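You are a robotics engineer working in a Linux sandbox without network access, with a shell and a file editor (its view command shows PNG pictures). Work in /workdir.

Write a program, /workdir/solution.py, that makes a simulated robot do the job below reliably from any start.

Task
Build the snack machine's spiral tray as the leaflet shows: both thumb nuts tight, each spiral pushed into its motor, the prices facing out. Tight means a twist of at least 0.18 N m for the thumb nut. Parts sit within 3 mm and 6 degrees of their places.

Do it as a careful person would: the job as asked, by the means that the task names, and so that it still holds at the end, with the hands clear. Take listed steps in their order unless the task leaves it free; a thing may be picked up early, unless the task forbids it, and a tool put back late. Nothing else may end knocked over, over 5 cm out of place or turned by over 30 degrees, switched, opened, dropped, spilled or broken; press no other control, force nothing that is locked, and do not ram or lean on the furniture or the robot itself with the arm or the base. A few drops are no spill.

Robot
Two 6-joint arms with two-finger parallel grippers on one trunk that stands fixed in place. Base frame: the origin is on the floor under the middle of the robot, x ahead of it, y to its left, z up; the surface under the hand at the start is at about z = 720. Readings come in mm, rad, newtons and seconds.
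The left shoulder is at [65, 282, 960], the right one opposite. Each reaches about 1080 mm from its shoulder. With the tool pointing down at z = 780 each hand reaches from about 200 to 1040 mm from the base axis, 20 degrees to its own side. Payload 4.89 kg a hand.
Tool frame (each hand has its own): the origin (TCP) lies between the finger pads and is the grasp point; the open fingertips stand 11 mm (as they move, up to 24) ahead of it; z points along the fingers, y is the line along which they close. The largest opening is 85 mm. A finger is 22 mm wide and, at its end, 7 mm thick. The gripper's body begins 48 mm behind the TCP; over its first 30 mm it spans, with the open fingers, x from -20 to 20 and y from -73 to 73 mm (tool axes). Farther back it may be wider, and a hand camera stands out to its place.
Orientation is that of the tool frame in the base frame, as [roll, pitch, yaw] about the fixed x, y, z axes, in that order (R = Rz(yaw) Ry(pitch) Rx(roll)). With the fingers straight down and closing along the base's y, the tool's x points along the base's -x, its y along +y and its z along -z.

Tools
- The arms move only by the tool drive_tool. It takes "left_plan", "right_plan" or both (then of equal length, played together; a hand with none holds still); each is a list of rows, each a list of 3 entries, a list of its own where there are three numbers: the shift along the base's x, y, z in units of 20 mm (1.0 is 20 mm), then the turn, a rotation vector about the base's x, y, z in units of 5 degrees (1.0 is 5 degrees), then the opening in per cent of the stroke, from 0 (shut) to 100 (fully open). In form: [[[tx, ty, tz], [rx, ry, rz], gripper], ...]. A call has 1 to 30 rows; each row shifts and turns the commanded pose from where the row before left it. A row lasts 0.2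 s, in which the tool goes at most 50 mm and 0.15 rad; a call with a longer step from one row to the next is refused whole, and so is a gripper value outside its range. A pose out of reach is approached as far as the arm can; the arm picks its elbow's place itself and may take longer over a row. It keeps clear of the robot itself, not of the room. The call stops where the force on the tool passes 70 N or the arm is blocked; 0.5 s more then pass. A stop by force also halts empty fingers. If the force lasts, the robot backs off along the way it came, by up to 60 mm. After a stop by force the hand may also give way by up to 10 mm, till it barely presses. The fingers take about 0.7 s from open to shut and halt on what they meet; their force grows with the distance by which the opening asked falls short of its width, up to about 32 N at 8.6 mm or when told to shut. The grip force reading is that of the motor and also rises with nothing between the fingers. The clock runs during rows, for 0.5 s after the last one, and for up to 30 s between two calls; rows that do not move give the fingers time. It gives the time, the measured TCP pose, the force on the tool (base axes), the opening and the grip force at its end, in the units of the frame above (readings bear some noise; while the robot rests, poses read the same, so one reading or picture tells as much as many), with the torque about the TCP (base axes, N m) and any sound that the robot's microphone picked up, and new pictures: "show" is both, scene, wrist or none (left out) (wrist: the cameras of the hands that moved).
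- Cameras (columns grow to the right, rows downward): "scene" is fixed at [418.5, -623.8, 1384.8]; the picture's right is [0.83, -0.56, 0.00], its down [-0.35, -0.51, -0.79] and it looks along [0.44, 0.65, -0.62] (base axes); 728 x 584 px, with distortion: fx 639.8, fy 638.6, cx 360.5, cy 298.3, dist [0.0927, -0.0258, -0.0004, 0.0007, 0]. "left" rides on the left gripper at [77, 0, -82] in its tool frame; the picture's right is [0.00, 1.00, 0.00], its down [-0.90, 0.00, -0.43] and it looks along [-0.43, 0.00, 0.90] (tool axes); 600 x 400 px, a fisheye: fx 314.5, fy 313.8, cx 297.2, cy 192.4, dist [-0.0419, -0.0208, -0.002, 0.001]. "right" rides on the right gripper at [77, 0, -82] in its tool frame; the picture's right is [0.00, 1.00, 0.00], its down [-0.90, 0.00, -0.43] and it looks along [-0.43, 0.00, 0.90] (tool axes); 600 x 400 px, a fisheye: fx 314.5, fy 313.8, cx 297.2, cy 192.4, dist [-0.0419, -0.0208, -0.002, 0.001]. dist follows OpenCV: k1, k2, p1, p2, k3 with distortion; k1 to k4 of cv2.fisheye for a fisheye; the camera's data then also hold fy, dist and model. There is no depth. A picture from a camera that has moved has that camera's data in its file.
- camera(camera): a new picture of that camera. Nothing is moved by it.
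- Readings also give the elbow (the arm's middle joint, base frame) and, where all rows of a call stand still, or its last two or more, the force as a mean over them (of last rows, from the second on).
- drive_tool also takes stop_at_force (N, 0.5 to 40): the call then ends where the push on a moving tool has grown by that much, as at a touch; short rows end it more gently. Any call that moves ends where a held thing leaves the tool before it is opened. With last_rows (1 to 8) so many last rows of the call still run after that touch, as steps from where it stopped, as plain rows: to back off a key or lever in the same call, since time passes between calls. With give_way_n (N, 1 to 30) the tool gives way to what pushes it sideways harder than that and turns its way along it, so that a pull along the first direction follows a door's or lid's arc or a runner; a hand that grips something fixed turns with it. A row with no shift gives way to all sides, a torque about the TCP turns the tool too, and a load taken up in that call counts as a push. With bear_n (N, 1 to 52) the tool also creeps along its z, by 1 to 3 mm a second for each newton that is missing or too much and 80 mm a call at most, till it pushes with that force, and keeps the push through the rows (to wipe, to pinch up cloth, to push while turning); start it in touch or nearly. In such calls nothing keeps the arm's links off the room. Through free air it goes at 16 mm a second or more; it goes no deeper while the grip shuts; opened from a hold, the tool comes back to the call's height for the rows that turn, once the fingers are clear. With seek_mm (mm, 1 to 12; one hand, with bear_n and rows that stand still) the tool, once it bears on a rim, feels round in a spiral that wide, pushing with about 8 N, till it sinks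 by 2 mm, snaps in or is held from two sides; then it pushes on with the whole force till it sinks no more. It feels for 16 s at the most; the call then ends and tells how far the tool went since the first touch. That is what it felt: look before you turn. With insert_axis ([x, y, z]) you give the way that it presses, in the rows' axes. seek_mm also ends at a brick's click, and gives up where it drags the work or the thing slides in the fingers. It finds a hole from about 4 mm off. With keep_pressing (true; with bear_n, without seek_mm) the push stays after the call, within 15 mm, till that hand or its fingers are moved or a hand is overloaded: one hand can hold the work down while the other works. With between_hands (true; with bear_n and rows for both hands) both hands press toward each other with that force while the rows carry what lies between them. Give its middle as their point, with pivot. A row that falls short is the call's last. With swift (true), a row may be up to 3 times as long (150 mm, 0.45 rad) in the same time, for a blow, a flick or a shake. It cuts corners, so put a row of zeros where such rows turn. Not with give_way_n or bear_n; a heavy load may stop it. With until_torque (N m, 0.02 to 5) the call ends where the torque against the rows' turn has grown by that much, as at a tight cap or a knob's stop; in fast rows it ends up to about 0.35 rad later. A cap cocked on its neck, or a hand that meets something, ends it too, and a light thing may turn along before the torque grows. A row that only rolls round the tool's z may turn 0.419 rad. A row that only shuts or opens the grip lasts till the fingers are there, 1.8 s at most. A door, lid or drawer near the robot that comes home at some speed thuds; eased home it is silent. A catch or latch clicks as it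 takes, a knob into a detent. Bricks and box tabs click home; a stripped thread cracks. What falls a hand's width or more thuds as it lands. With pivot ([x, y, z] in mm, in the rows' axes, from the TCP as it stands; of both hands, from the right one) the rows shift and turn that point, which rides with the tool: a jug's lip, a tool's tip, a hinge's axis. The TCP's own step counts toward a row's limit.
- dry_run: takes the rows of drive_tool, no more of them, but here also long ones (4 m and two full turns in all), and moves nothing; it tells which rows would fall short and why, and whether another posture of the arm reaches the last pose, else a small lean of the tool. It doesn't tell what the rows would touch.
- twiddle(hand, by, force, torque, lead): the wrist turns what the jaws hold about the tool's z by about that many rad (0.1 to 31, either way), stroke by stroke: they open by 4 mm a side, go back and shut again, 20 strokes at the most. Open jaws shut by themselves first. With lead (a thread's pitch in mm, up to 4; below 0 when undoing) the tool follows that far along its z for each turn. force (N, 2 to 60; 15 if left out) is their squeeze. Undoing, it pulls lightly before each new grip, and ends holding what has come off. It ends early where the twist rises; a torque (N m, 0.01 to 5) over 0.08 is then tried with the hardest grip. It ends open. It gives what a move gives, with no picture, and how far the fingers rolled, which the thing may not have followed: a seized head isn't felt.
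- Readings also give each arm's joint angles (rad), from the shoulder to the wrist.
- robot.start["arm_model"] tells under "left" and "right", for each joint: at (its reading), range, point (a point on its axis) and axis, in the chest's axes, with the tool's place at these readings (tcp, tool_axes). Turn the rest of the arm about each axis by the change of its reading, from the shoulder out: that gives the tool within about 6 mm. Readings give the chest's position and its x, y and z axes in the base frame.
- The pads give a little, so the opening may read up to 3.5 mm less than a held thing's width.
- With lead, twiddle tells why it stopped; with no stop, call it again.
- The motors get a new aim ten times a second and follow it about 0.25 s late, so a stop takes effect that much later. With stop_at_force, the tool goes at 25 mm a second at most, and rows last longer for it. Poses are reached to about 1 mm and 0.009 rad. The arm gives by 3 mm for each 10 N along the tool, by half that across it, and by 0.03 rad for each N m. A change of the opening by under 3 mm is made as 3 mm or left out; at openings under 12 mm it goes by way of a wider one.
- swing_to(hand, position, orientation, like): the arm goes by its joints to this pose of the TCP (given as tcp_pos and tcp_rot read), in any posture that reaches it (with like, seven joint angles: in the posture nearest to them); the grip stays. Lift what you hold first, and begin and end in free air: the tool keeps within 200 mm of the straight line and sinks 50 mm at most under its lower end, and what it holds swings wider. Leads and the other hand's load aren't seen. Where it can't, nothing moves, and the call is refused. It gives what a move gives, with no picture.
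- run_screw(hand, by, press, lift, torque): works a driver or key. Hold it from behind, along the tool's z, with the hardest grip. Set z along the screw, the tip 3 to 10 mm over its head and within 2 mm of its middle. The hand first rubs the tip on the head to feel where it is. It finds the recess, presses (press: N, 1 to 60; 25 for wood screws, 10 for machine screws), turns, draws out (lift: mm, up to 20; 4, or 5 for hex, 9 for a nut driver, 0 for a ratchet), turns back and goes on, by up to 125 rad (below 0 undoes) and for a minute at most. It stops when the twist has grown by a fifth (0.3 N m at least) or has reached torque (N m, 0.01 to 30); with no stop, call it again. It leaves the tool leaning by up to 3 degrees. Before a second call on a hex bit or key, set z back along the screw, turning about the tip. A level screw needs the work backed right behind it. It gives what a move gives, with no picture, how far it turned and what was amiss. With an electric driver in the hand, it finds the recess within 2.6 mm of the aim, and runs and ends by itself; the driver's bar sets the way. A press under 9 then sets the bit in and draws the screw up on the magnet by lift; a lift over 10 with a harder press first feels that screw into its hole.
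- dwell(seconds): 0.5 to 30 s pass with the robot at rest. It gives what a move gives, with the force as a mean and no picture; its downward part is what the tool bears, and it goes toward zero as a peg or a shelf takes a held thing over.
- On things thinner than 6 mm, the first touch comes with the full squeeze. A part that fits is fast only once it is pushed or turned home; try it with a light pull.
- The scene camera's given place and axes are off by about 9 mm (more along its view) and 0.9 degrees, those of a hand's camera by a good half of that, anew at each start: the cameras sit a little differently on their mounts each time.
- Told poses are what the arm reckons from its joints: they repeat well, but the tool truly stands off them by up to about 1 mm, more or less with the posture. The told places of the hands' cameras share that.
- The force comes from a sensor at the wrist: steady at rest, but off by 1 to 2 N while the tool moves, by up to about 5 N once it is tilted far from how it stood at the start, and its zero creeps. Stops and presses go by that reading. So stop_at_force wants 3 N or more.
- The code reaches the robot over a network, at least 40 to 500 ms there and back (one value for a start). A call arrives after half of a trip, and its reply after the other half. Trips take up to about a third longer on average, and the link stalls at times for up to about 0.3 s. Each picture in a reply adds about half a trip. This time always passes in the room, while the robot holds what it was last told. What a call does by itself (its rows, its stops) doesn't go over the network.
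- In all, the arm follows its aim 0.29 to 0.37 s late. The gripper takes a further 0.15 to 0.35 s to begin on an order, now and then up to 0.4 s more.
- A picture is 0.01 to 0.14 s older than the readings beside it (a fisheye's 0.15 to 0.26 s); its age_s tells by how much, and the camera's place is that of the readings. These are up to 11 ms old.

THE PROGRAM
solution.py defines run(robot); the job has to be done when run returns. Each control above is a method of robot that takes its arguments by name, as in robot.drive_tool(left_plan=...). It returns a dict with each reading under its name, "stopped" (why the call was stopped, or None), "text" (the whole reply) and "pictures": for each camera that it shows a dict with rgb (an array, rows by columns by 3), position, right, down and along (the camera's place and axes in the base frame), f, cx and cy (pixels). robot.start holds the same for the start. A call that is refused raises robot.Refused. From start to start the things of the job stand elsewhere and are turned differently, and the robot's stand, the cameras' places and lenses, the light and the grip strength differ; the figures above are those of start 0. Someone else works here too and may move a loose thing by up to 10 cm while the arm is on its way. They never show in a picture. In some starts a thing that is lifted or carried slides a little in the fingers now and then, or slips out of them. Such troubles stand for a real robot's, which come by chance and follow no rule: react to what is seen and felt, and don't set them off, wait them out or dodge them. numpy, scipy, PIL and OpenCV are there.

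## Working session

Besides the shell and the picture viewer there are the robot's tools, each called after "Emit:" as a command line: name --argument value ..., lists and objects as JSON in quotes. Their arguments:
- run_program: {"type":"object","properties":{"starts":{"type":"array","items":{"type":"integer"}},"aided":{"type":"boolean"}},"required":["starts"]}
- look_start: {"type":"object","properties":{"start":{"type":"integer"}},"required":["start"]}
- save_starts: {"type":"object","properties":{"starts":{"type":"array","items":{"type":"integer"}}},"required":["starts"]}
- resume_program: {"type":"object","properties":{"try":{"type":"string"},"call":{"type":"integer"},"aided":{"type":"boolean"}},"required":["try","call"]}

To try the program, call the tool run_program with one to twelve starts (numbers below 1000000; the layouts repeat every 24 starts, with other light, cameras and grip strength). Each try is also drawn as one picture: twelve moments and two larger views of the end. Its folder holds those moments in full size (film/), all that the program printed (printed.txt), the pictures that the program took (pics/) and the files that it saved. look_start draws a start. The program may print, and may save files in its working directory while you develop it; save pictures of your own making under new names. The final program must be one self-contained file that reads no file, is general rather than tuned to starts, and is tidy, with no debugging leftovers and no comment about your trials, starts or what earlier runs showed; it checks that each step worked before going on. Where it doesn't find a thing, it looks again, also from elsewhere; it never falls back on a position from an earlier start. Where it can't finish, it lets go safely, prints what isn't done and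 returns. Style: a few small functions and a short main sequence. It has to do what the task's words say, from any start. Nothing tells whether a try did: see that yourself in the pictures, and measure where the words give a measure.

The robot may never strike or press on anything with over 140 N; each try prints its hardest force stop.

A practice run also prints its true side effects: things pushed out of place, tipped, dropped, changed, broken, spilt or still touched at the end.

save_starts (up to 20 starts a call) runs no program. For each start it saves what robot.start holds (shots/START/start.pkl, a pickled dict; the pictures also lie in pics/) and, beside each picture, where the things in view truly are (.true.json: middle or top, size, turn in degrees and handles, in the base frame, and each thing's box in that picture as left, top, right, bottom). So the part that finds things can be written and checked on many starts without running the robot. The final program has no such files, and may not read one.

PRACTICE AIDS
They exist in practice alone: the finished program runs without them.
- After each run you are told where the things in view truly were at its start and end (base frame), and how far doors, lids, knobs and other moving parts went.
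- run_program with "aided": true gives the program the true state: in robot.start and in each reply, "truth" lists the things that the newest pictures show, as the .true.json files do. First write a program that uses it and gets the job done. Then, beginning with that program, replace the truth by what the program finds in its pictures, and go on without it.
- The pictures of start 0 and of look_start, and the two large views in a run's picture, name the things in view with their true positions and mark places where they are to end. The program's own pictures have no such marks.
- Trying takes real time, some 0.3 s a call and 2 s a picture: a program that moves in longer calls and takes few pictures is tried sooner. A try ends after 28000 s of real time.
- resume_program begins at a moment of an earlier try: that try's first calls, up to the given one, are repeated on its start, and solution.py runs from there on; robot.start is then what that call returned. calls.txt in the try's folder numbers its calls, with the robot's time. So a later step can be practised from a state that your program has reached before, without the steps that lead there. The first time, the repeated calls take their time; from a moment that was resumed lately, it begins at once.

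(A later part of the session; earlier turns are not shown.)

```bash
cd /workdir && cp -r dev dev_bak_026 && wc dev/p*.py && cat dev/p1_shapes.py dev/p2_vision.py
```

```text
  348  2192 15310 dev/p1_shapes.py
  418  2878 23004 dev/p2_vision.py
  313  1940 15658 dev/p3_arms.py
  573  3642 27216 dev/p4_job.py
 1652 10652 81188 total
"""Builds the snack machine's spiral tray with two arms and their hand cameras.

Lengths are in mm and poses are 4 x 4 matrices in the base frame. The tray's own frame has
its origin under the tray's middle, x toward the motors and y toward the blue lane. A part's
frame lies in its middle and has the tray's axes once the part is fitted.
"""
from copy import copy
from dataclasses import dataclass, replace
from functools import cache
from itertools import chain, islice, pairwise, product

import cv2
import numpy as np
from numpy.linalg import inv, norm
from scipy.ndimage import binary_dilation, gaussian_filter
from scipy.optimize import least_squares
from scipy.spatial.transform import Rotation

# ---------------------------------------------------------------- geometry

TABLE = 720.0
X, Y, Z = AXES = np.eye(3)


def pose(at=(0, 0, 0), yaw=0.0, pitch=0.0, roll=0.0):
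    """A pose from a place and three angles in degrees."""
    matrix = np.eye(4)
    matrix[:3, :3] = Rotation.from_euler('xyz', [roll, pitch, yaw], degrees=True).as_matrix()
    matrix[:3, 3] = at
    return matrix


def apply(frame, points):
    return np.asarray(points) @ frame[:3, :3].T + frame[:3, 3]


def nudged(frame, step, axes=AXES):
    """The frame shifted by step[:3] and turned about its origin by step[3:] (rad)."""
    out = frame.copy()
    out[:3, 3] += axes @ step[:3]
    out[:3, :3] = Rotation.from_rotvec(axes @ step[3:]).as_matrix() @ frame[:3, :3]
    return out


def offset(start, end):
    """The step for which nudged(start, step) is end."""
    turn = Rotation.from_matrix(end[:3, :3] @ start[:3, :3].T).as_rotvec()
    return np.r_[end[:3, 3] - start[:3, 3], turn]


def apart(start, end):
    """How far two poses are apart, with two degrees counted as about a millimetre."""
    return norm(offset(start, end) * [1, 1, 1, 30, 30, 30])


def raised(frame, height):
    return pose((0, 0, height)) @ frame


def turned(frame, degrees):
    return nudged(frame, np.r_[0, 0, 0, 0, 0, np.radians(degrees)])


def unit(vectors):
    return vectors / (norm(vectors, axis=-1, keepdims=True) + 1e-9)


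def box(x, y, z):
    """An axis-aligned box from its three ranges, as its low and high corner."""
    return np.sort(np.array([x, y, z], float)).T


def block(size, at=(0, 0, 0)):
    return np.array(at, float) + np.outer([-0.5, 0.5], size)


def corners(boxes):
    return np.asarray(boxes)[:, list(product((0, 1), repeat=3)), range(3)].reshape(-1, 3)


def skin(boxes, spacing=4.0):
    """Points spread over the faces of the boxes."""
    found = []
    for low, high in boxes:
        lines = [np.linspace(a, b, int((b - a) / spacing) + 2) for a, b in zip(low, high)]
        grid = np.stack(np.meshgrid(*lines), -1).reshape(-1, 3)
        found.append(grid[((grid == low) | (grid == high)).any(1)])
    return np.vstack(found)


def gaps(points, boxes):
    """How far each of the points is from the boxes."""
    outside = np.maximum(boxes[:, :1] - points, points - boxes[:, 1:]).clip(0)
    return np.sqrt((outside ** 2).sum(-1).min(0))


def distance(points, boxes):
    return gaps(points, boxes).min(initial=np.inf)


def shaded(eye, points, boxes):
    """Which of the points the boxes hide from the eye."""
    rays = points - eye + 1e-6
    cuts = (boxes[:, :, None] - eye) / rays
    enter, leave = cuts.min(1).max(-1), cuts.max(1).min(-1)
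    return ((enter < leave) & (leave > 0) & (enter < 1 - 2 / norm(rays, axis=1))).any(0)


# ---------------------------------------------------------------- what the things look like

def edge(points, tangents, face, side=None, sign=0, shift=0.0, fillet=0.0):
    """Edge samples: place, direction, the normals of the two faces that meet there, whether the
    face on the left is the lighter (1) or darker (-1) side, a sideways shift and the rounding."""
    vectors = [points, unit(tangents), face, face if side is None else side]
    columns = [np.broadcast_to(v, points.shape) for v in vectors]
    return np.column_stack(columns + [np.full(len(points), v) for v in (sign, shift, fillet)])


def line(start, end, face, side=None, spacing=4.0, **details):
    start, end = np.array(start, float), np.array(end, float)
    count = max(3, int(norm(end - start) / spacing) - 1)
    share = np.arange(1, count + 1)[:, None] / (count + 1)
    return edge(start + share * (end - start), end - start, face, side, **details)


def oblong(middle, along, across, sign=0):
    """The outline of a rectangle with these sides that faces along x across."""
    ring = [middle + (a * along + b * across) / 2 for a, b in ((-1, -1), (1, -1), (1, 1), (-1, 1))]
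    face = unit(np.cross(along, across))
    return np.vstack([line(ring[i - 1], ring[i], face, sign=sign) for i in range(4)])


def circle(middle, face, radius, sign=0, rim=False, count=16):
    """A circle on a face; a rim also shows from the side."""
    angle = np.linspace(0, 2 * np.pi, count, endpoint=False)[:, None]
    out = np.cos(angle) * Y + np.sin(angle) * np.cross(face, Y)
    return edge(middle + radius * out, np.cross(face, out), face, out if rim else None, sign)


def cuboid(size, fillet, spacing=4.0):
    half = np.diag(size / 2 - 0.29 * fillet)
    return np.vstack([line(a * half[i - 1] + b * half[i - 2] - half[i],
                           a * half[i - 1] + b * half[i - 2] + half[i],
                           a * AXES[i - 1], b * AXES[i - 2], spacing, fillet=fillet)
                      for i, a, b in product(range(3), (-1, 1), (-1, 1))])


def moved(edges, frame):
    turned = edges[:, 3:12].reshape(-1, 3) @ frame[:3, :3].T
    return np.hstack([apply(frame, edges[:, :3]), turned.reshape(-1, 9), edges[:, 12:]])


def coil():
    """Both borders of the outer half of the spiral's wire."""
    x = np.arange(-70, 64, 1.3)
    angle = 2 * np.pi * x / 24.3
    out = -np.column_stack([0 * x, np.cos(angle), np.sin(angle)])
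    points = 23 * out + np.outer(x, X)
    return np.vstack([edge(points, np.gradient(points, axis=0), out, shift=s) for s in (-1.3, 1.3)])


def patch(middle, along, across, count=4):
    """Colour samples over a rectangle: place and normal."""
    share = np.linspace(-0.5, 0.5, count)
    face = unit(np.cross(along, across))
    return np.array([np.r_[middle + a * along + b * across, face] for a, b in product(share, share)])


def sides(size, faces):
    """Colour samples over those faces of a cuboid that are given by their normals."""
    return np.vstack([patch(face * size / 2, 0.7 * np.roll(face, 1) * size,
                            0.7 * np.roll(abs(face), 2) * size) for face in faces])


def dots(samples):
    """Colour samples from edge samples."""
    return np.hstack([samples[:, :3], samples[:, 9:12]])


UPRIGHT, ON_BACK, ON_SIDE = pose(), pose(pitch=90), pose(roll=90)
FLIPS = UPRIGHT, pose(yaw=180), pose(roll=180), pose(pitch=180)
SLIPS = -14, -7, 7, 14


@dataclass(eq=False)
class Kind:
    name: str
    size: np.ndarray
    edges: np.ndarray
    paint: list               # (colour, samples) pairs
    rests: tuple = (UPRIGHT,)  # the ways it can lie
    looks: tuple = FLIPS      # poses that are easily mistaken for each other
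    slips: tuple = ()         # shifts that hardly change its looks
    twins: tuple = (UPRIGHT,)  # turns in which it fits just as well
    boxes: np.ndarray = None  # the room it takes, if not its size
    opaque: np.ndarray = None  # the room that hides what is behind it, if not all that it takes
    sketch: tuple = None      # level and edges to search by, if not those of its top
    yaws: tuple = (0, 180)    # the turns to search
    rack: float = 0.0         # height of its foot in its rack
    holder: float = 0.0       # how high a rack or slot hides it when upright
    bites: tuple = ()         # how far the fingers may reach down it, best first
    depth: float = 0.0        # how far it sinks into its seat

    def __post_init__(self):
        self.boxes = np.array([block(self.size)] if self.boxes is None else self.boxes)
        self.opaque = self.boxes if self.opaque is None else np.array(self.opaque)
        self.skin = skin(self.boxes, 3 if len(self.boxes) < 4 else 4 if self.size[1] < 400 else 14)

    def half_height(self, frame):
        return 25 if self is SPIRAL else abs(frame[2, :3]) @ self.size / 2


LANES = {'blue': 112.5, 'purple': 37.5, 'orange': -37.5, 'green': -112.5}
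CLIPS, STUDS = (75, 0, -75), (75, -75)
FLOOR = 6.0


def tray_kind():
    edges, paint = [], [('slate', patch(np.array([-10, 0, FLOOR]), 100 * X, 270 * Y, 8))]
    boxes = [box((-116, 115), (-156, 156), (0, FLOOR))]

    def socket(x, y, top, length, width):
        middle = np.array([x, y, top])
        edges.append(oblong(middle, (length + 5.1) * X, (width + 5.1) * Y, 1))
        edges.append(oblong(middle, length * X, width * Y, -1))
        boxes.append(block((length + 5.1, width + 5.1, top), (x, y, top / 2)))

    for colour, y in LANES.items():
        socket(95, y, 19, 29.2, 47.2)
        socket(-108, y, 16, 6.2, 53.2)
        label = np.array([-84.7, y, FLOOR])
        edges.append(oblong(label, 12 * X, 56 * Y))
        paint.append((colour, patch(label, 8 * X, 52 * Y)))
    for y, (closed, opened) in product(CLIPS, ((63.1, 48.6), (-87.1, -72.6))):
        boxes.append(box((closed, opened), (y - 5.1, y + 5.1), (0, 23)))
        low, high = sorted((closed, opened))
        for side, sign in ((-5.1, 1), (-2.6, -1), (2.6, 1), (5.1, -1)):
            edges.append(line((low, y + side, 23), (high, y + side, 23), Z, sign=sign))
        for x, half, sign in ((closed, 5.1, 1), (closed - 2.5 * np.sign(closed), 2.6, -1)):
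            edges.append(line((x, y - half, 23), (x, y + half, 23), Z, spacing=1.2, sign=-sign * np.sign(x)))
    for y in (-154.5, 154.5):
        boxes.append(block((231, 3, 28), (-0.5, y, 14)))
        edges.append(line((-112, y - 1.5 * np.sign(y), 27.5), (112, y - 1.5 * np.sign(y), 27.5), Z, spacing=8))
    for y in STUDS:
        boxes += [block((14, 14, 62), (95, y, 31)), block((6, 6, 86), (95, y, 43))]
    edges = np.vstack(edges)
    return Kind('tray', np.array([231, 312, 0]), edges[abs(edges[:, 0]) < 112], paint, looks=(UPRIGHT,),
                boxes=boxes, sketch=(FLOOR, edges), yaws=(0, 360))


def leaflet_kind():
    up, foot = np.array([0.47, 0, 0.883]), 4.5 * Z
    plan = foot + 46 * up - 103.5 * Y
    edges = [oblong(foot + 148 * up, 296 * up, 420 * Y)[::3], oblong(plan, 70 * up, 93 * Y, -1)]
    paint = [('pale', patch(foot + 50 * up - 10 * Y, 70 * up, 60 * Y)), ('print', patch(plan, 55 * up, 75 * Y))]
    boxes = [box((x, x + 10), (-210, 210), (0, 24 + x * up[2] / up[0])) for x in range(0, 140, 10)]
    return Kind('leaflet', np.array([250, 420, 0]), np.vstack(edges), paint, boxes=boxes,
                looks=(UPRIGHT,), slips=[pose(y * Y) for y in range(-60, 61, 10)],
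                sketch=(4.5, line(foot - 210 * Y, foot + 210 * Y, Z, spacing=8)), yaws=(-30, 30))


def motor_kind():
    size, socket = np.array([28, 46, 56]), np.array([-14, 0, -2.8])
    edges = [cuboid(size, 2.2), circle(socket, -X, 11, -1), circle(socket, -X, 5.4, count=8),
             oblong(np.array([-14, 0, 19.1]), 8.5 * Z, 33 * Y, -1)]
    edges += [circle(np.array([14, y, z]), X, 4.3, -1, count=8) for y in (-14.5, 14.5) for z in (-3.2, 20.2)]
    paint = [('pale', sides(size, [Y, -Y, Z, -Z])), ('red', dots(circle(socket, -X, 8.2))),
             ('pale', dots(circle(socket + 28 * X, X, 7)))]
    return Kind('motor', size, np.vstack(edges), paint, (UPRIGHT, ON_BACK, ON_SIDE), bites=(26, 16), depth=13)


def bar_kind():
    size = np.array([30, 270, 12])
    holes = [circle(y * Y + 5.5 * face, face, 3.7) for y in STUDS for face in (Z, -Z)]
    return Kind('bar', size, np.vstack([cuboid(size, 1.0, 7)] + holes), [('steel', sides(size, [Z, -Z]))],
                (UPRIGHT, ON_BACK), (UPRIGHT,), [pose(y * Y) for y in SLIPS], FLIPS, bites=(9.5,), depth=24)


def nut_kind():
    edges = [circle(7.5 * Z, Z, 13.8, rim=True, count=32), circle(7.5 * Z, Z, 3.2, count=10),
             circle(-2.5 * Z, -Z, 13.8, rim=True, count=32)]
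    paint = [dots(circle(z * Z, np.sign(z) * Z, r)) for z, r in ((7.5, 6), (7.5, 11), (-2.5, 11))]
    return Kind('nut', np.array([28, 28, 15]), np.vstack(edges), [('black', np.vstack(paint))],
                looks=FLIPS[::2], twins=[pose(yaw=a) for a in range(0, 360, 45)], yaws=(0, 1),
                bites=(11,), depth=6)


def spiral_kind():
    hub = [circle(76 * X, X, 24, rim=True, count=40), circle(70 * X, -X, 24, rim=True, count=40)]
    paint = np.vstack([dots(circle(x * X, X, 24, rim=True, count=24)) for x in (72, 74)]
                      + [dots(circle(76 * X, X, 15, count=8)), dots(circle(70 * X, -X, 12, count=8))])
    wires = np.vstack([line((x, -20, 0), (x, 20, 0), Z, spacing=8) for x in range(-70, 66, 4)])
    looks = [pose(76 * X, yaw) @ pose(-76 * X, roll=roll) for yaw in (0, -8, 8) for roll in range(0, 360, 90)]
    kind = Kind('spiral', np.array([152, 50, 50]), np.vstack([coil()] + hub), [('dark', paint)], looks=looks,
                slips=[pose(x * X, roll=360 * x / 24.3) for x in SLIPS],
                boxes=[block((152, 50, 22)), block((152, 38, 38)), block((152, 22, 50))],
                opaque=[block((6, 42, 42), 73 * X)], sketch=(0, wires), yaws=(0, 360), rack=6, bites=(31, 28))
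    kind.skin = np.vstack([circle(x * X, X, 25 if x < 77 else 4.5, count=40)[:, :3] for x in range(-76, 93, 4)])
    return kind


def divider_kind():
    size = np.array([144, 4, 52])
    return Kind('divider', size, cuboid(size, 0.5, 6), [('steel', sides(size, [Y, -Y, Z, -Z]))],
                (UPRIGHT, ON_SIDE), (UPRIGHT,), [pose(x * X) for x in SLIPS], FLIPS, rack=8, holder=27, bites=(14, 10), depth=17)


def tag_kind(colour):
    size, label = np.array([5, 52, 32]), np.array([-2.5, 0, 5.4])
    edges = [cuboid(size, 1.0), oblong(label, 18 * Z, 45 * Y, 1)]
    paint = [(colour, sides(size, [Y, -Y, Z, -Z])), ('label', patch(label, 12 * Z, 40 * Y)),
             (colour, patch(label + 5 * X, 40 * Y, 12 * Z))]
    return Kind(colour + ' tag', size, np.vstack(edges), paint, (UPRIGHT, ON_BACK),
                rack=8, holder=19, bites=(16, 11), depth=10)


TRAY, LEAFLET, MOTOR, BAR = tray_kind(), leaflet_kind(), motor_kind(), bar_kind()
NUT, SPIRAL, DIVIDER = nut_kind(), spiral_kind(), divider_kind()
TAGS = {colour: tag_kind(colour) for colour in LANES}


@dataclass(eq=False)
class Thing:
    kind: Kind
    pose: np.ndarray

    def points(self):
        return apply(self.pose, self.kind.skin)


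def fingertip(gap):
    """How far the fingertips stand ahead of the TCP."""
    return np.sqrt(57 ** 2 - (gap / 2 - 6.3) ** 2) - 33


def hand_boxes(gap):
    """The gripper with its camera, in the tool frame. The two pads come first."""
    tip, half = fingertip(gap), gap / 2
    finger = [(11, (half, half + 7), (tip - 37, tip)), (11, (half + 7, half + 13), (tip - 45, tip - 7)),
< truncated lines 346-497 >
....sum(1) / mass)
                found.append(weight.max(1))
            move = np.linalg.solve(matrix, vector)
        step, found = step + move, np.concatenate(found)
        share = found.sum() / (len(found) + 10)
    return Thing(thing.kind, nudged(thing.pose, step, axes)), share


def paint_match(shots, thing, others=()):
    """How well the pictures show the thing's colours, from 0 to 1."""
    scores, weights = [], []
    for colour, samples in thing.kind.paint:
        shown = [(shot, shot.shows(thing, samples[:, :3], samples[:, 3:], others)[1]) for shot in shots]
        shades = [shot.shades(sample(shot.rgb, shot.project(seen)[None])[0]) for shot, seen in shown if len(seen)]
        if shades:
            scores.append(likeness(np.vstack(shades), colour).mean())
            weights.append(min(sum(map(len, shades)), 16))
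    return np.exp(np.average(np.log(np.add(scores, 0.02)), weights=weights)) if scores else 0.0


CELL = 1.5
WORK_AREA = (490, 1200), (-510, 800)


class Overview:
    """The shots redrawn as plans of an area, each plan for things at one height."""

    def __init__(self, shots, area=WORK_AREA):
        self.shots = shots
        self.grid = np.stack(np.meshgrid(*[np.arange(*span, CELL) for span in area], [TABLE]), -1)[:, :, 0]

    def plan(self, height, colours):
        """Images at that height: two of edges (with their direction doubled) and one for each colour."""
        coarse, sums = self.grid[::4, ::4] + height * Z, np.zeros((3 + len(colours), *self.grid.shape[:2]), np.float32)
        for shot in self.shots:
            rays = shot.camera[:3, 3] - coarse
            weight = shot.sees(coarse.reshape(-1, 3)).reshape(coarse.shape[:2]) * (200 * rays[..., 2] / (rays ** 2).sum(2)) ** 2
            left, top, width, depth = 4 * np.array(cv2.boundingRect(np.uint8(weight > 0.03)))
            part = sums[:, top:top + depth, left:left + width]
            if part.size:
                enlarge = np.array([[4, 0, -left], [0, 4, -top]], float)
                weight, pixels = (cv2.warpAffine(np.float32(image), enlarge, part.shape[:0:-1], borderMode=cv2.BORDER_REPLICATE)
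                                  for image in (weight, shot.project(coarse)))
                rgb = sample(shot.rgb, pixels)
                tone, shades = np.log(rgb.clip(0) + 60), shot.shades(rgb)
                slope = cv2.Sobel(tone, -1, 1, 0, scale=0.125) + 1j * cv2.Sobel(tone, -1, 0, 1, scale=0.125)
                edges = np.einsum('ijk,ijk->ij', slope, slope)
                edges /= abs(edges) + 0.03 ** 2
                part += weight * np.stack([np.ones_like(weight), edges.real, edges.imag] + [likeness(shades, c) for c in colours])
        return sums[1:] / (sums[0] + 0.02)

    def guesses(self, kind, rest, others=()):
        """Yields the likeliest things of a kind that lie in that way, clear of the others (tray first)."""
        level, edges = kind.sketch or (kind.half_height(rest), kind.edges)
        middle = kind.half_height(rest) + kind.rack * (rest is UPRIGHT)
        height, turn = round(middle + level), rest[:3, :3].T
        edges = np.hstack([edges[:, :3] @ turn, edges[:, 3:6] @ turn])
        edges = edges[(abs(edges[:, 2] - level) < 2.1) & (abs(edges[:, 5]) < 0.1)]
        edges = edges[::len(edges) // 50 + 1]
        tops = [(colour, samples[(samples[:, 3:] @ turn)[:, 2] > 0.5, :3] @ turn) for colour, samples in kind.paint]
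        tops = [(colour, top) for colour, top in tops if len(top)]
        radius = int(norm(kind.size) / 2 / CELL) + 10
        images = [np.pad(image, radius) for image in self.plan(height, [colour for colour, _ in tops])]
        stride = 1 + radius // 70
        grid, (rows, columns) = self.grid[::stride, ::stride] + middle * Z, self.grid.shape[:2]
        best, yaws = np.full(grid.shape[:2], -9.0), np.zeros(grid.shape[:2])
        for yaw in np.arange(*kind.yaws, min(9, 150 * stride / radius)):
            spin, score = np.exp(1j * np.radians(yaw)), np.zeros(best.shape, np.float32)
            across = -((edges[:, 3] + 1j * edges[:, 4]) * spin) ** 2
            terms = [(edges, across.real), (edges, across.imag)] + [(top, np.ones(len(top))) for _, top in tops]
            for image, (points, values) in zip(images, terms):
                for spot, value in zip((points[:, 0] + 1j * points[:, 1]) * spin / CELL, values):
                    row, column = radius + round(spot.imag), radius + round(spot.real)
                    score += np.float32(value / len(points)) * image[row:row + rows:stride, column:column + columns:stride]
            yaws[score > best], best = yaw, np.maximum(best, score)
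        while best.max() > -9:
            cell = np.unravel_index(best.argmax(), best.shape)
            guess = Thing(kind, pose(grid[cell], yaws[cell]) @ rest)
            near = (abs(apply(inv(guess.pose), grid)) < 0.25 * kind.size + 5).all(2)
            best[near] = -9
            if others and lies_on(others[0], guess):
                guess.pose[2, 3] = TABLE + FLOOR + kind.half_height(rest)
                if kind.holder and rest is UPRIGHT:
                    continue
            if not any(overlaps(guess, other) for other in others):
                yield guess


class Volume:
    """Plans of the room round a thing, one above the other, to find it however it lies."""
    VOXEL = np.array([CELL, CELL, 3])

    def __init__(self, shots, thing, reach, others):
        self.kind, middle, half = thing.kind, thing.pose[:2, 3], reach + norm(thing.kind.size) / 2
        self.room = np.r_[middle - reach, TABLE], np.r_[middle + reach, TABLE + 100]
        view, colours = Overview(shots, np.add.outer(middle, (-half, half))), [c for c, _ in self.kind.paint]
        self.images = np.stack([view.plan(height, colours).T for height in range(0, 120, 3)], 2)
        self.origin, known = view.grid[0, 0], np.zeros(self.images.shape[:3], bool)
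        for other in others[1:]:
            known[self.cells(other.points())] |= other.kind is not SPIRAL
        self.images[binary_dilation(known)] = 0

    def cells(self, points):
        index = np.rint((points - self.origin) / self.VOXEL).astype(int)
        return tuple(np.moveaxis(index.clip(0, np.array(self.images.shape[:3]) - 1), -1, 0))

    def scores(self, images, places, turns):
        """How well the upper edges and faces of the thing match the images in each of these poses."""
        def under(samples):
            return images[self.cells(places[:, None] + samples[:, :3] @ turns.transpose(0, 2, 1))]

        edges = self.kind.edges[::len(self.kind.edges) // 60 + 1]
        along = (turns[:, 0] + 1j * turns[:, 1]) @ edges[:, 3:6].T
        match = -(under(edges)[..., :2] @ [1, -1j] * along ** 2).real
        upper = turns[:, 2] @ (edges[:, 6:9] + edges[:, 9:12]).T > -0.3
        score, painted, weight = (match * upper).sum(1) / upper.sum(1), 0, 1
        for layer, (_, samples) in enumerate(self.kind.paint, 2):
            samples = samples[::len(samples) // 24 + 1]
            upper = (turns[:, 2] @ samples[:, 3:].T + 0.3).clip(0)
            painted, weight = painted + (under(samples)[..., layer] * upper).sum(1), weight + upper.sum(1)
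        sunk = TABLE - 2 + abs(turns[:, 2]) @ self.kind.size / 2 - places[:, 2]
        return score + 0.5 * painted / weight - 0.03 * sunk.clip(0)

    def climb(self):
        """Lets random poses climb up the scores, in ever sharper images. Returns them, the best first."""
        chance, size = np.random.default_rng(0), self.kind.size
        places, turns = chance.uniform(*self.room, (40000, 3)), Rotation.random(40000, chance).as_matrix()
        levers = np.sqrt(size @ size - size ** 2) / 2
        for blur, count in ((6, 4000), (3, 1500), (1.5, 500)):
            images = gaussian_filter(self.images, (*blur / self.VOXEL, 0))
            images[..., :2] *= (blur + 1) / 2
            scores = self.scores(images, places, turns)
            places, turns, scores = (values[np.argsort(-scores)[:count]] for values in (places, turns, scores))
            for _ in range(60):
                steps = blur * chance.normal(size=(count, 6)) * chance.choice([0, 0.5, 1.5], (count, 6))
                trial = places + steps[:, :3], turns @ Rotation.from_rotvec(steps[:, 3:] / levers).as_matrix()
                trial += self.scores(images, *trial),
                better = trial[2] > scores
                places[better], turns[better], scores[better] = (values[better] for values in trial)
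        return [np.block([[turns[i], places[i, :, None]], [0, 0, 0, 1]]) for i in np.argsort(-scores)]

    def guesses(self):
        """Yields the likeliest poses of the thing, each unlike those before it."""
        seen = []
        for frame in self.climb():
            points = apply(frame, corners([block(self.kind.size)]))
            if all(norm(points[:, None] - other, axis=2).min(1).max() > 8 for other in seen):
                seen.append(points)
                yield Thing(self.kind, frame)


# How freely a fit may shift and turn a thing.
LYING, LEANING = (8, 8, 0.5, 0.002, 0.002, 0.15), (8, 8, 5, 0.1, 0.1, 0.15)
SURE, LIKELY, DOUBTFUL = 0.57, 0.45, 0.33    # scores of a fit
MARGIN = 1.12    # by which a fit that is free to lean has to be better than one that is not


def best_shots(shots, thing, others, count=5):
    """The shots that show the most of the thing, and largest."""
    def worth(shot):
        edges = thing.kind.edges[::3]
        points = shot.shows(thing, edges[:, :3], edges[:, 6:12], others)[1]
        return (norm(points - shot.camera[:3, 3], axis=1) ** -3).sum()
    return sorted(shots, key=worth)[-count:]


def judge(shots, thing, spread, others=(), slacks=(4,)):
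    """Fits the thing and scores the fit by its edges and its colours."""
    thing, share = max((fit(shots, thing, spread, others, slack) for slack in slacks), key=lambda f: f[1])
    sunk = (TABLE + thing.kind.half_height(thing.pose) - thing.pose[2, 3]) * bool(thing.kind.bites)
    return thing, share * paint_match(shots, thing, others) ** 0.5 * np.interp(sunk, (4, 12), (1, 0))


def identify(shots, guess, others):
    """Fits a thing near the guess, every way round. Returns the best fit and its score."""
    kind, shots = guess.kind, best_shots(shots, guess, others)
    spread, usual = (LEANING, 0.9) if kind is SPIRAL else (LYING, -0.9)

    def merit(found):
        return found[1] * (1 if found[0].pose[2, 2] > usual else 0.8)

    fits = [judge(shots, Thing(kind, guess.pose @ look), spread, others) for look in kind.looks]
    best = max(fits + [judge(shots, guess, spread, others, [1.5])], key=merit)
    fits = [judge(shots, Thing(kind, best[0].pose @ slip), spread, others) for slip in kind.slips]
    thing, score = max([best] + fits, key=merit)
    leaning, better = judge(shots, thing, LEANING, others)
    return (leaning, better) if better > MARGIN * score else (thing, score)


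def lies_on(tray, thing):
    return (abs(apply(inv(tray.pose), thing.pose[:3, 3])[:2]) < TRAY.size[:2] / 2).all()


def overlaps(thing, other):
    core = (thing.kind.size / 2 - 3.5).clip(0)
    inner = apply(inv(other.pose) @ thing.pose, thing.kind.skin[::7].clip(-core, core))
    inside = ((inner >= other.kind.boxes[:, :1]) & (inner <= other.kind.boxes[:, 1:])).all(2).any(0)
    return other.kind is not TRAY and inside.mean() > 0.1


def search(shots, thing, reach, others):
    """Looks for the thing in every pose within reach of where it was. Returns the best fit and its score."""
    fits = [(thing, 0.0)]
    for guess in islice(Volume(shots, thing, reach, others).guesses(), 25):
        guess = judge(best_shots(shots, guess, others), guess, LEANING, others)[0]
        fits.append(identify(shots, guess, others))
    return max(fits, key=lambda f: f[1] * (not any(overlaps(f[0], other) for other in others)))


def among(thing, things, within=6):
    return any(t.kind is thing.kind and norm(offset(t.pose, thing.pose)[:3]) < within for t in things)


def detect(overview, kind, count, others, expected, refuted=()):
    """Up to that many things of a kind, the surest first. Looks first where they are expected."""
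    found, taken = [], list(others)
    guesses = [islice(overview.guesses(kind, rest, taken), 3 * count + 6) for rest in kind.rests]
    for guess in chain([t for t in expected if t.kind is kind], *guesses) if count else ():
        thing, score = identify(overview.shots, guess, others)
        score += -0.1 if among(thing, refuted) else 0.1 * among(thing, expected)
        found.append((thing, score))
        if score > SURE and not any(overlaps(thing, other) for other in taken):
            taken.append(thing)
        if len(taken) == len(others) + count:
            break
    kept = []
    for thing, score in sorted(found, key=lambda f: -f[1]):
        if score > DOUBTFUL and not any(overlaps(thing, other) for other in kept + others):
            kept.append(thing)
    return kept[:count]


def find_tray(shots):
    """The tray as the first shot that shows it well has it, or None."""
    for shot in sorted(shots, key=lambda shot: -likeness(shot.shades(shot.rgb), 'slate').sum()):
        for guess in islice(Overview([shot]).guesses(TRAY, UPRIGHT), 3):
            tray, score = judge([shot], guess, (10, 10, 10, 0.01, 0.01, 0.05), slacks=[8])
            if score > DOUBTFUL:
                return tray
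    return None


def find_racks(overview, tray):
    """Points that fill the room of the wooden racks."""
    wood = np.uint8(overview.plan(8, ['wood'])[2] > 0.3)
    wood = cv2.morphologyEx(wood, cv2.MORPH_OPEN, np.ones((3, 3), np.uint8))
    points = overview.grid[::2, ::2][wood[::2, ::2] > 0]
    points = points[(abs(apply(inv(tray.pose), points))[:, :2] > TRAY.size[:2] / 2).any(1)]
    return np.vstack([points + 6 * Z, points + 16 * Z])


def calibrate(shots, tray):
    """The camera's mount from several shots of the tray, and the tray's pose."""
    points, guess = TRAY.edges[::5, :3], np.zeros(9)

    def split(values):
        return nudged(UPRIGHT, values[:6] * [1, 1, 1, 0.005, 0.005, 0.005]), nudged(
            tray.pose, np.r_[values[6:8], TABLE - tray.pose[2, 3], 0, 0, 0.005 * values[8]])

    def misses(values):
        mount, frame = split(values)
        for shot in shots:
            shot.camera = shot.told @ mount
        return np.concatenate([(shot.project(apply(frame, seen)) - pixels).ravel()
                               for shot, seen, pixels in sights] + [0.1 * values[:6]])

    for slack, lean in ((9, 0.001), (4, 0.002), (2, 0.01)):
        sights = []
        for shot in shots:
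            seen, share = fit([shot], Thing(TRAY, split(guess)[1]), (10, 10, 10, lean, lean, 0.03), slack=slack)
            shown = points[shot.sees(apply(seen.pose, points))]
            sights.append((shot, shown, shot.project(apply(seen.pose, shown))))
        guess = least_squares(misses, guess, loss='cauchy').x
        residual = misses(guess)
    return *split(guess), np.median(abs(residual))
```

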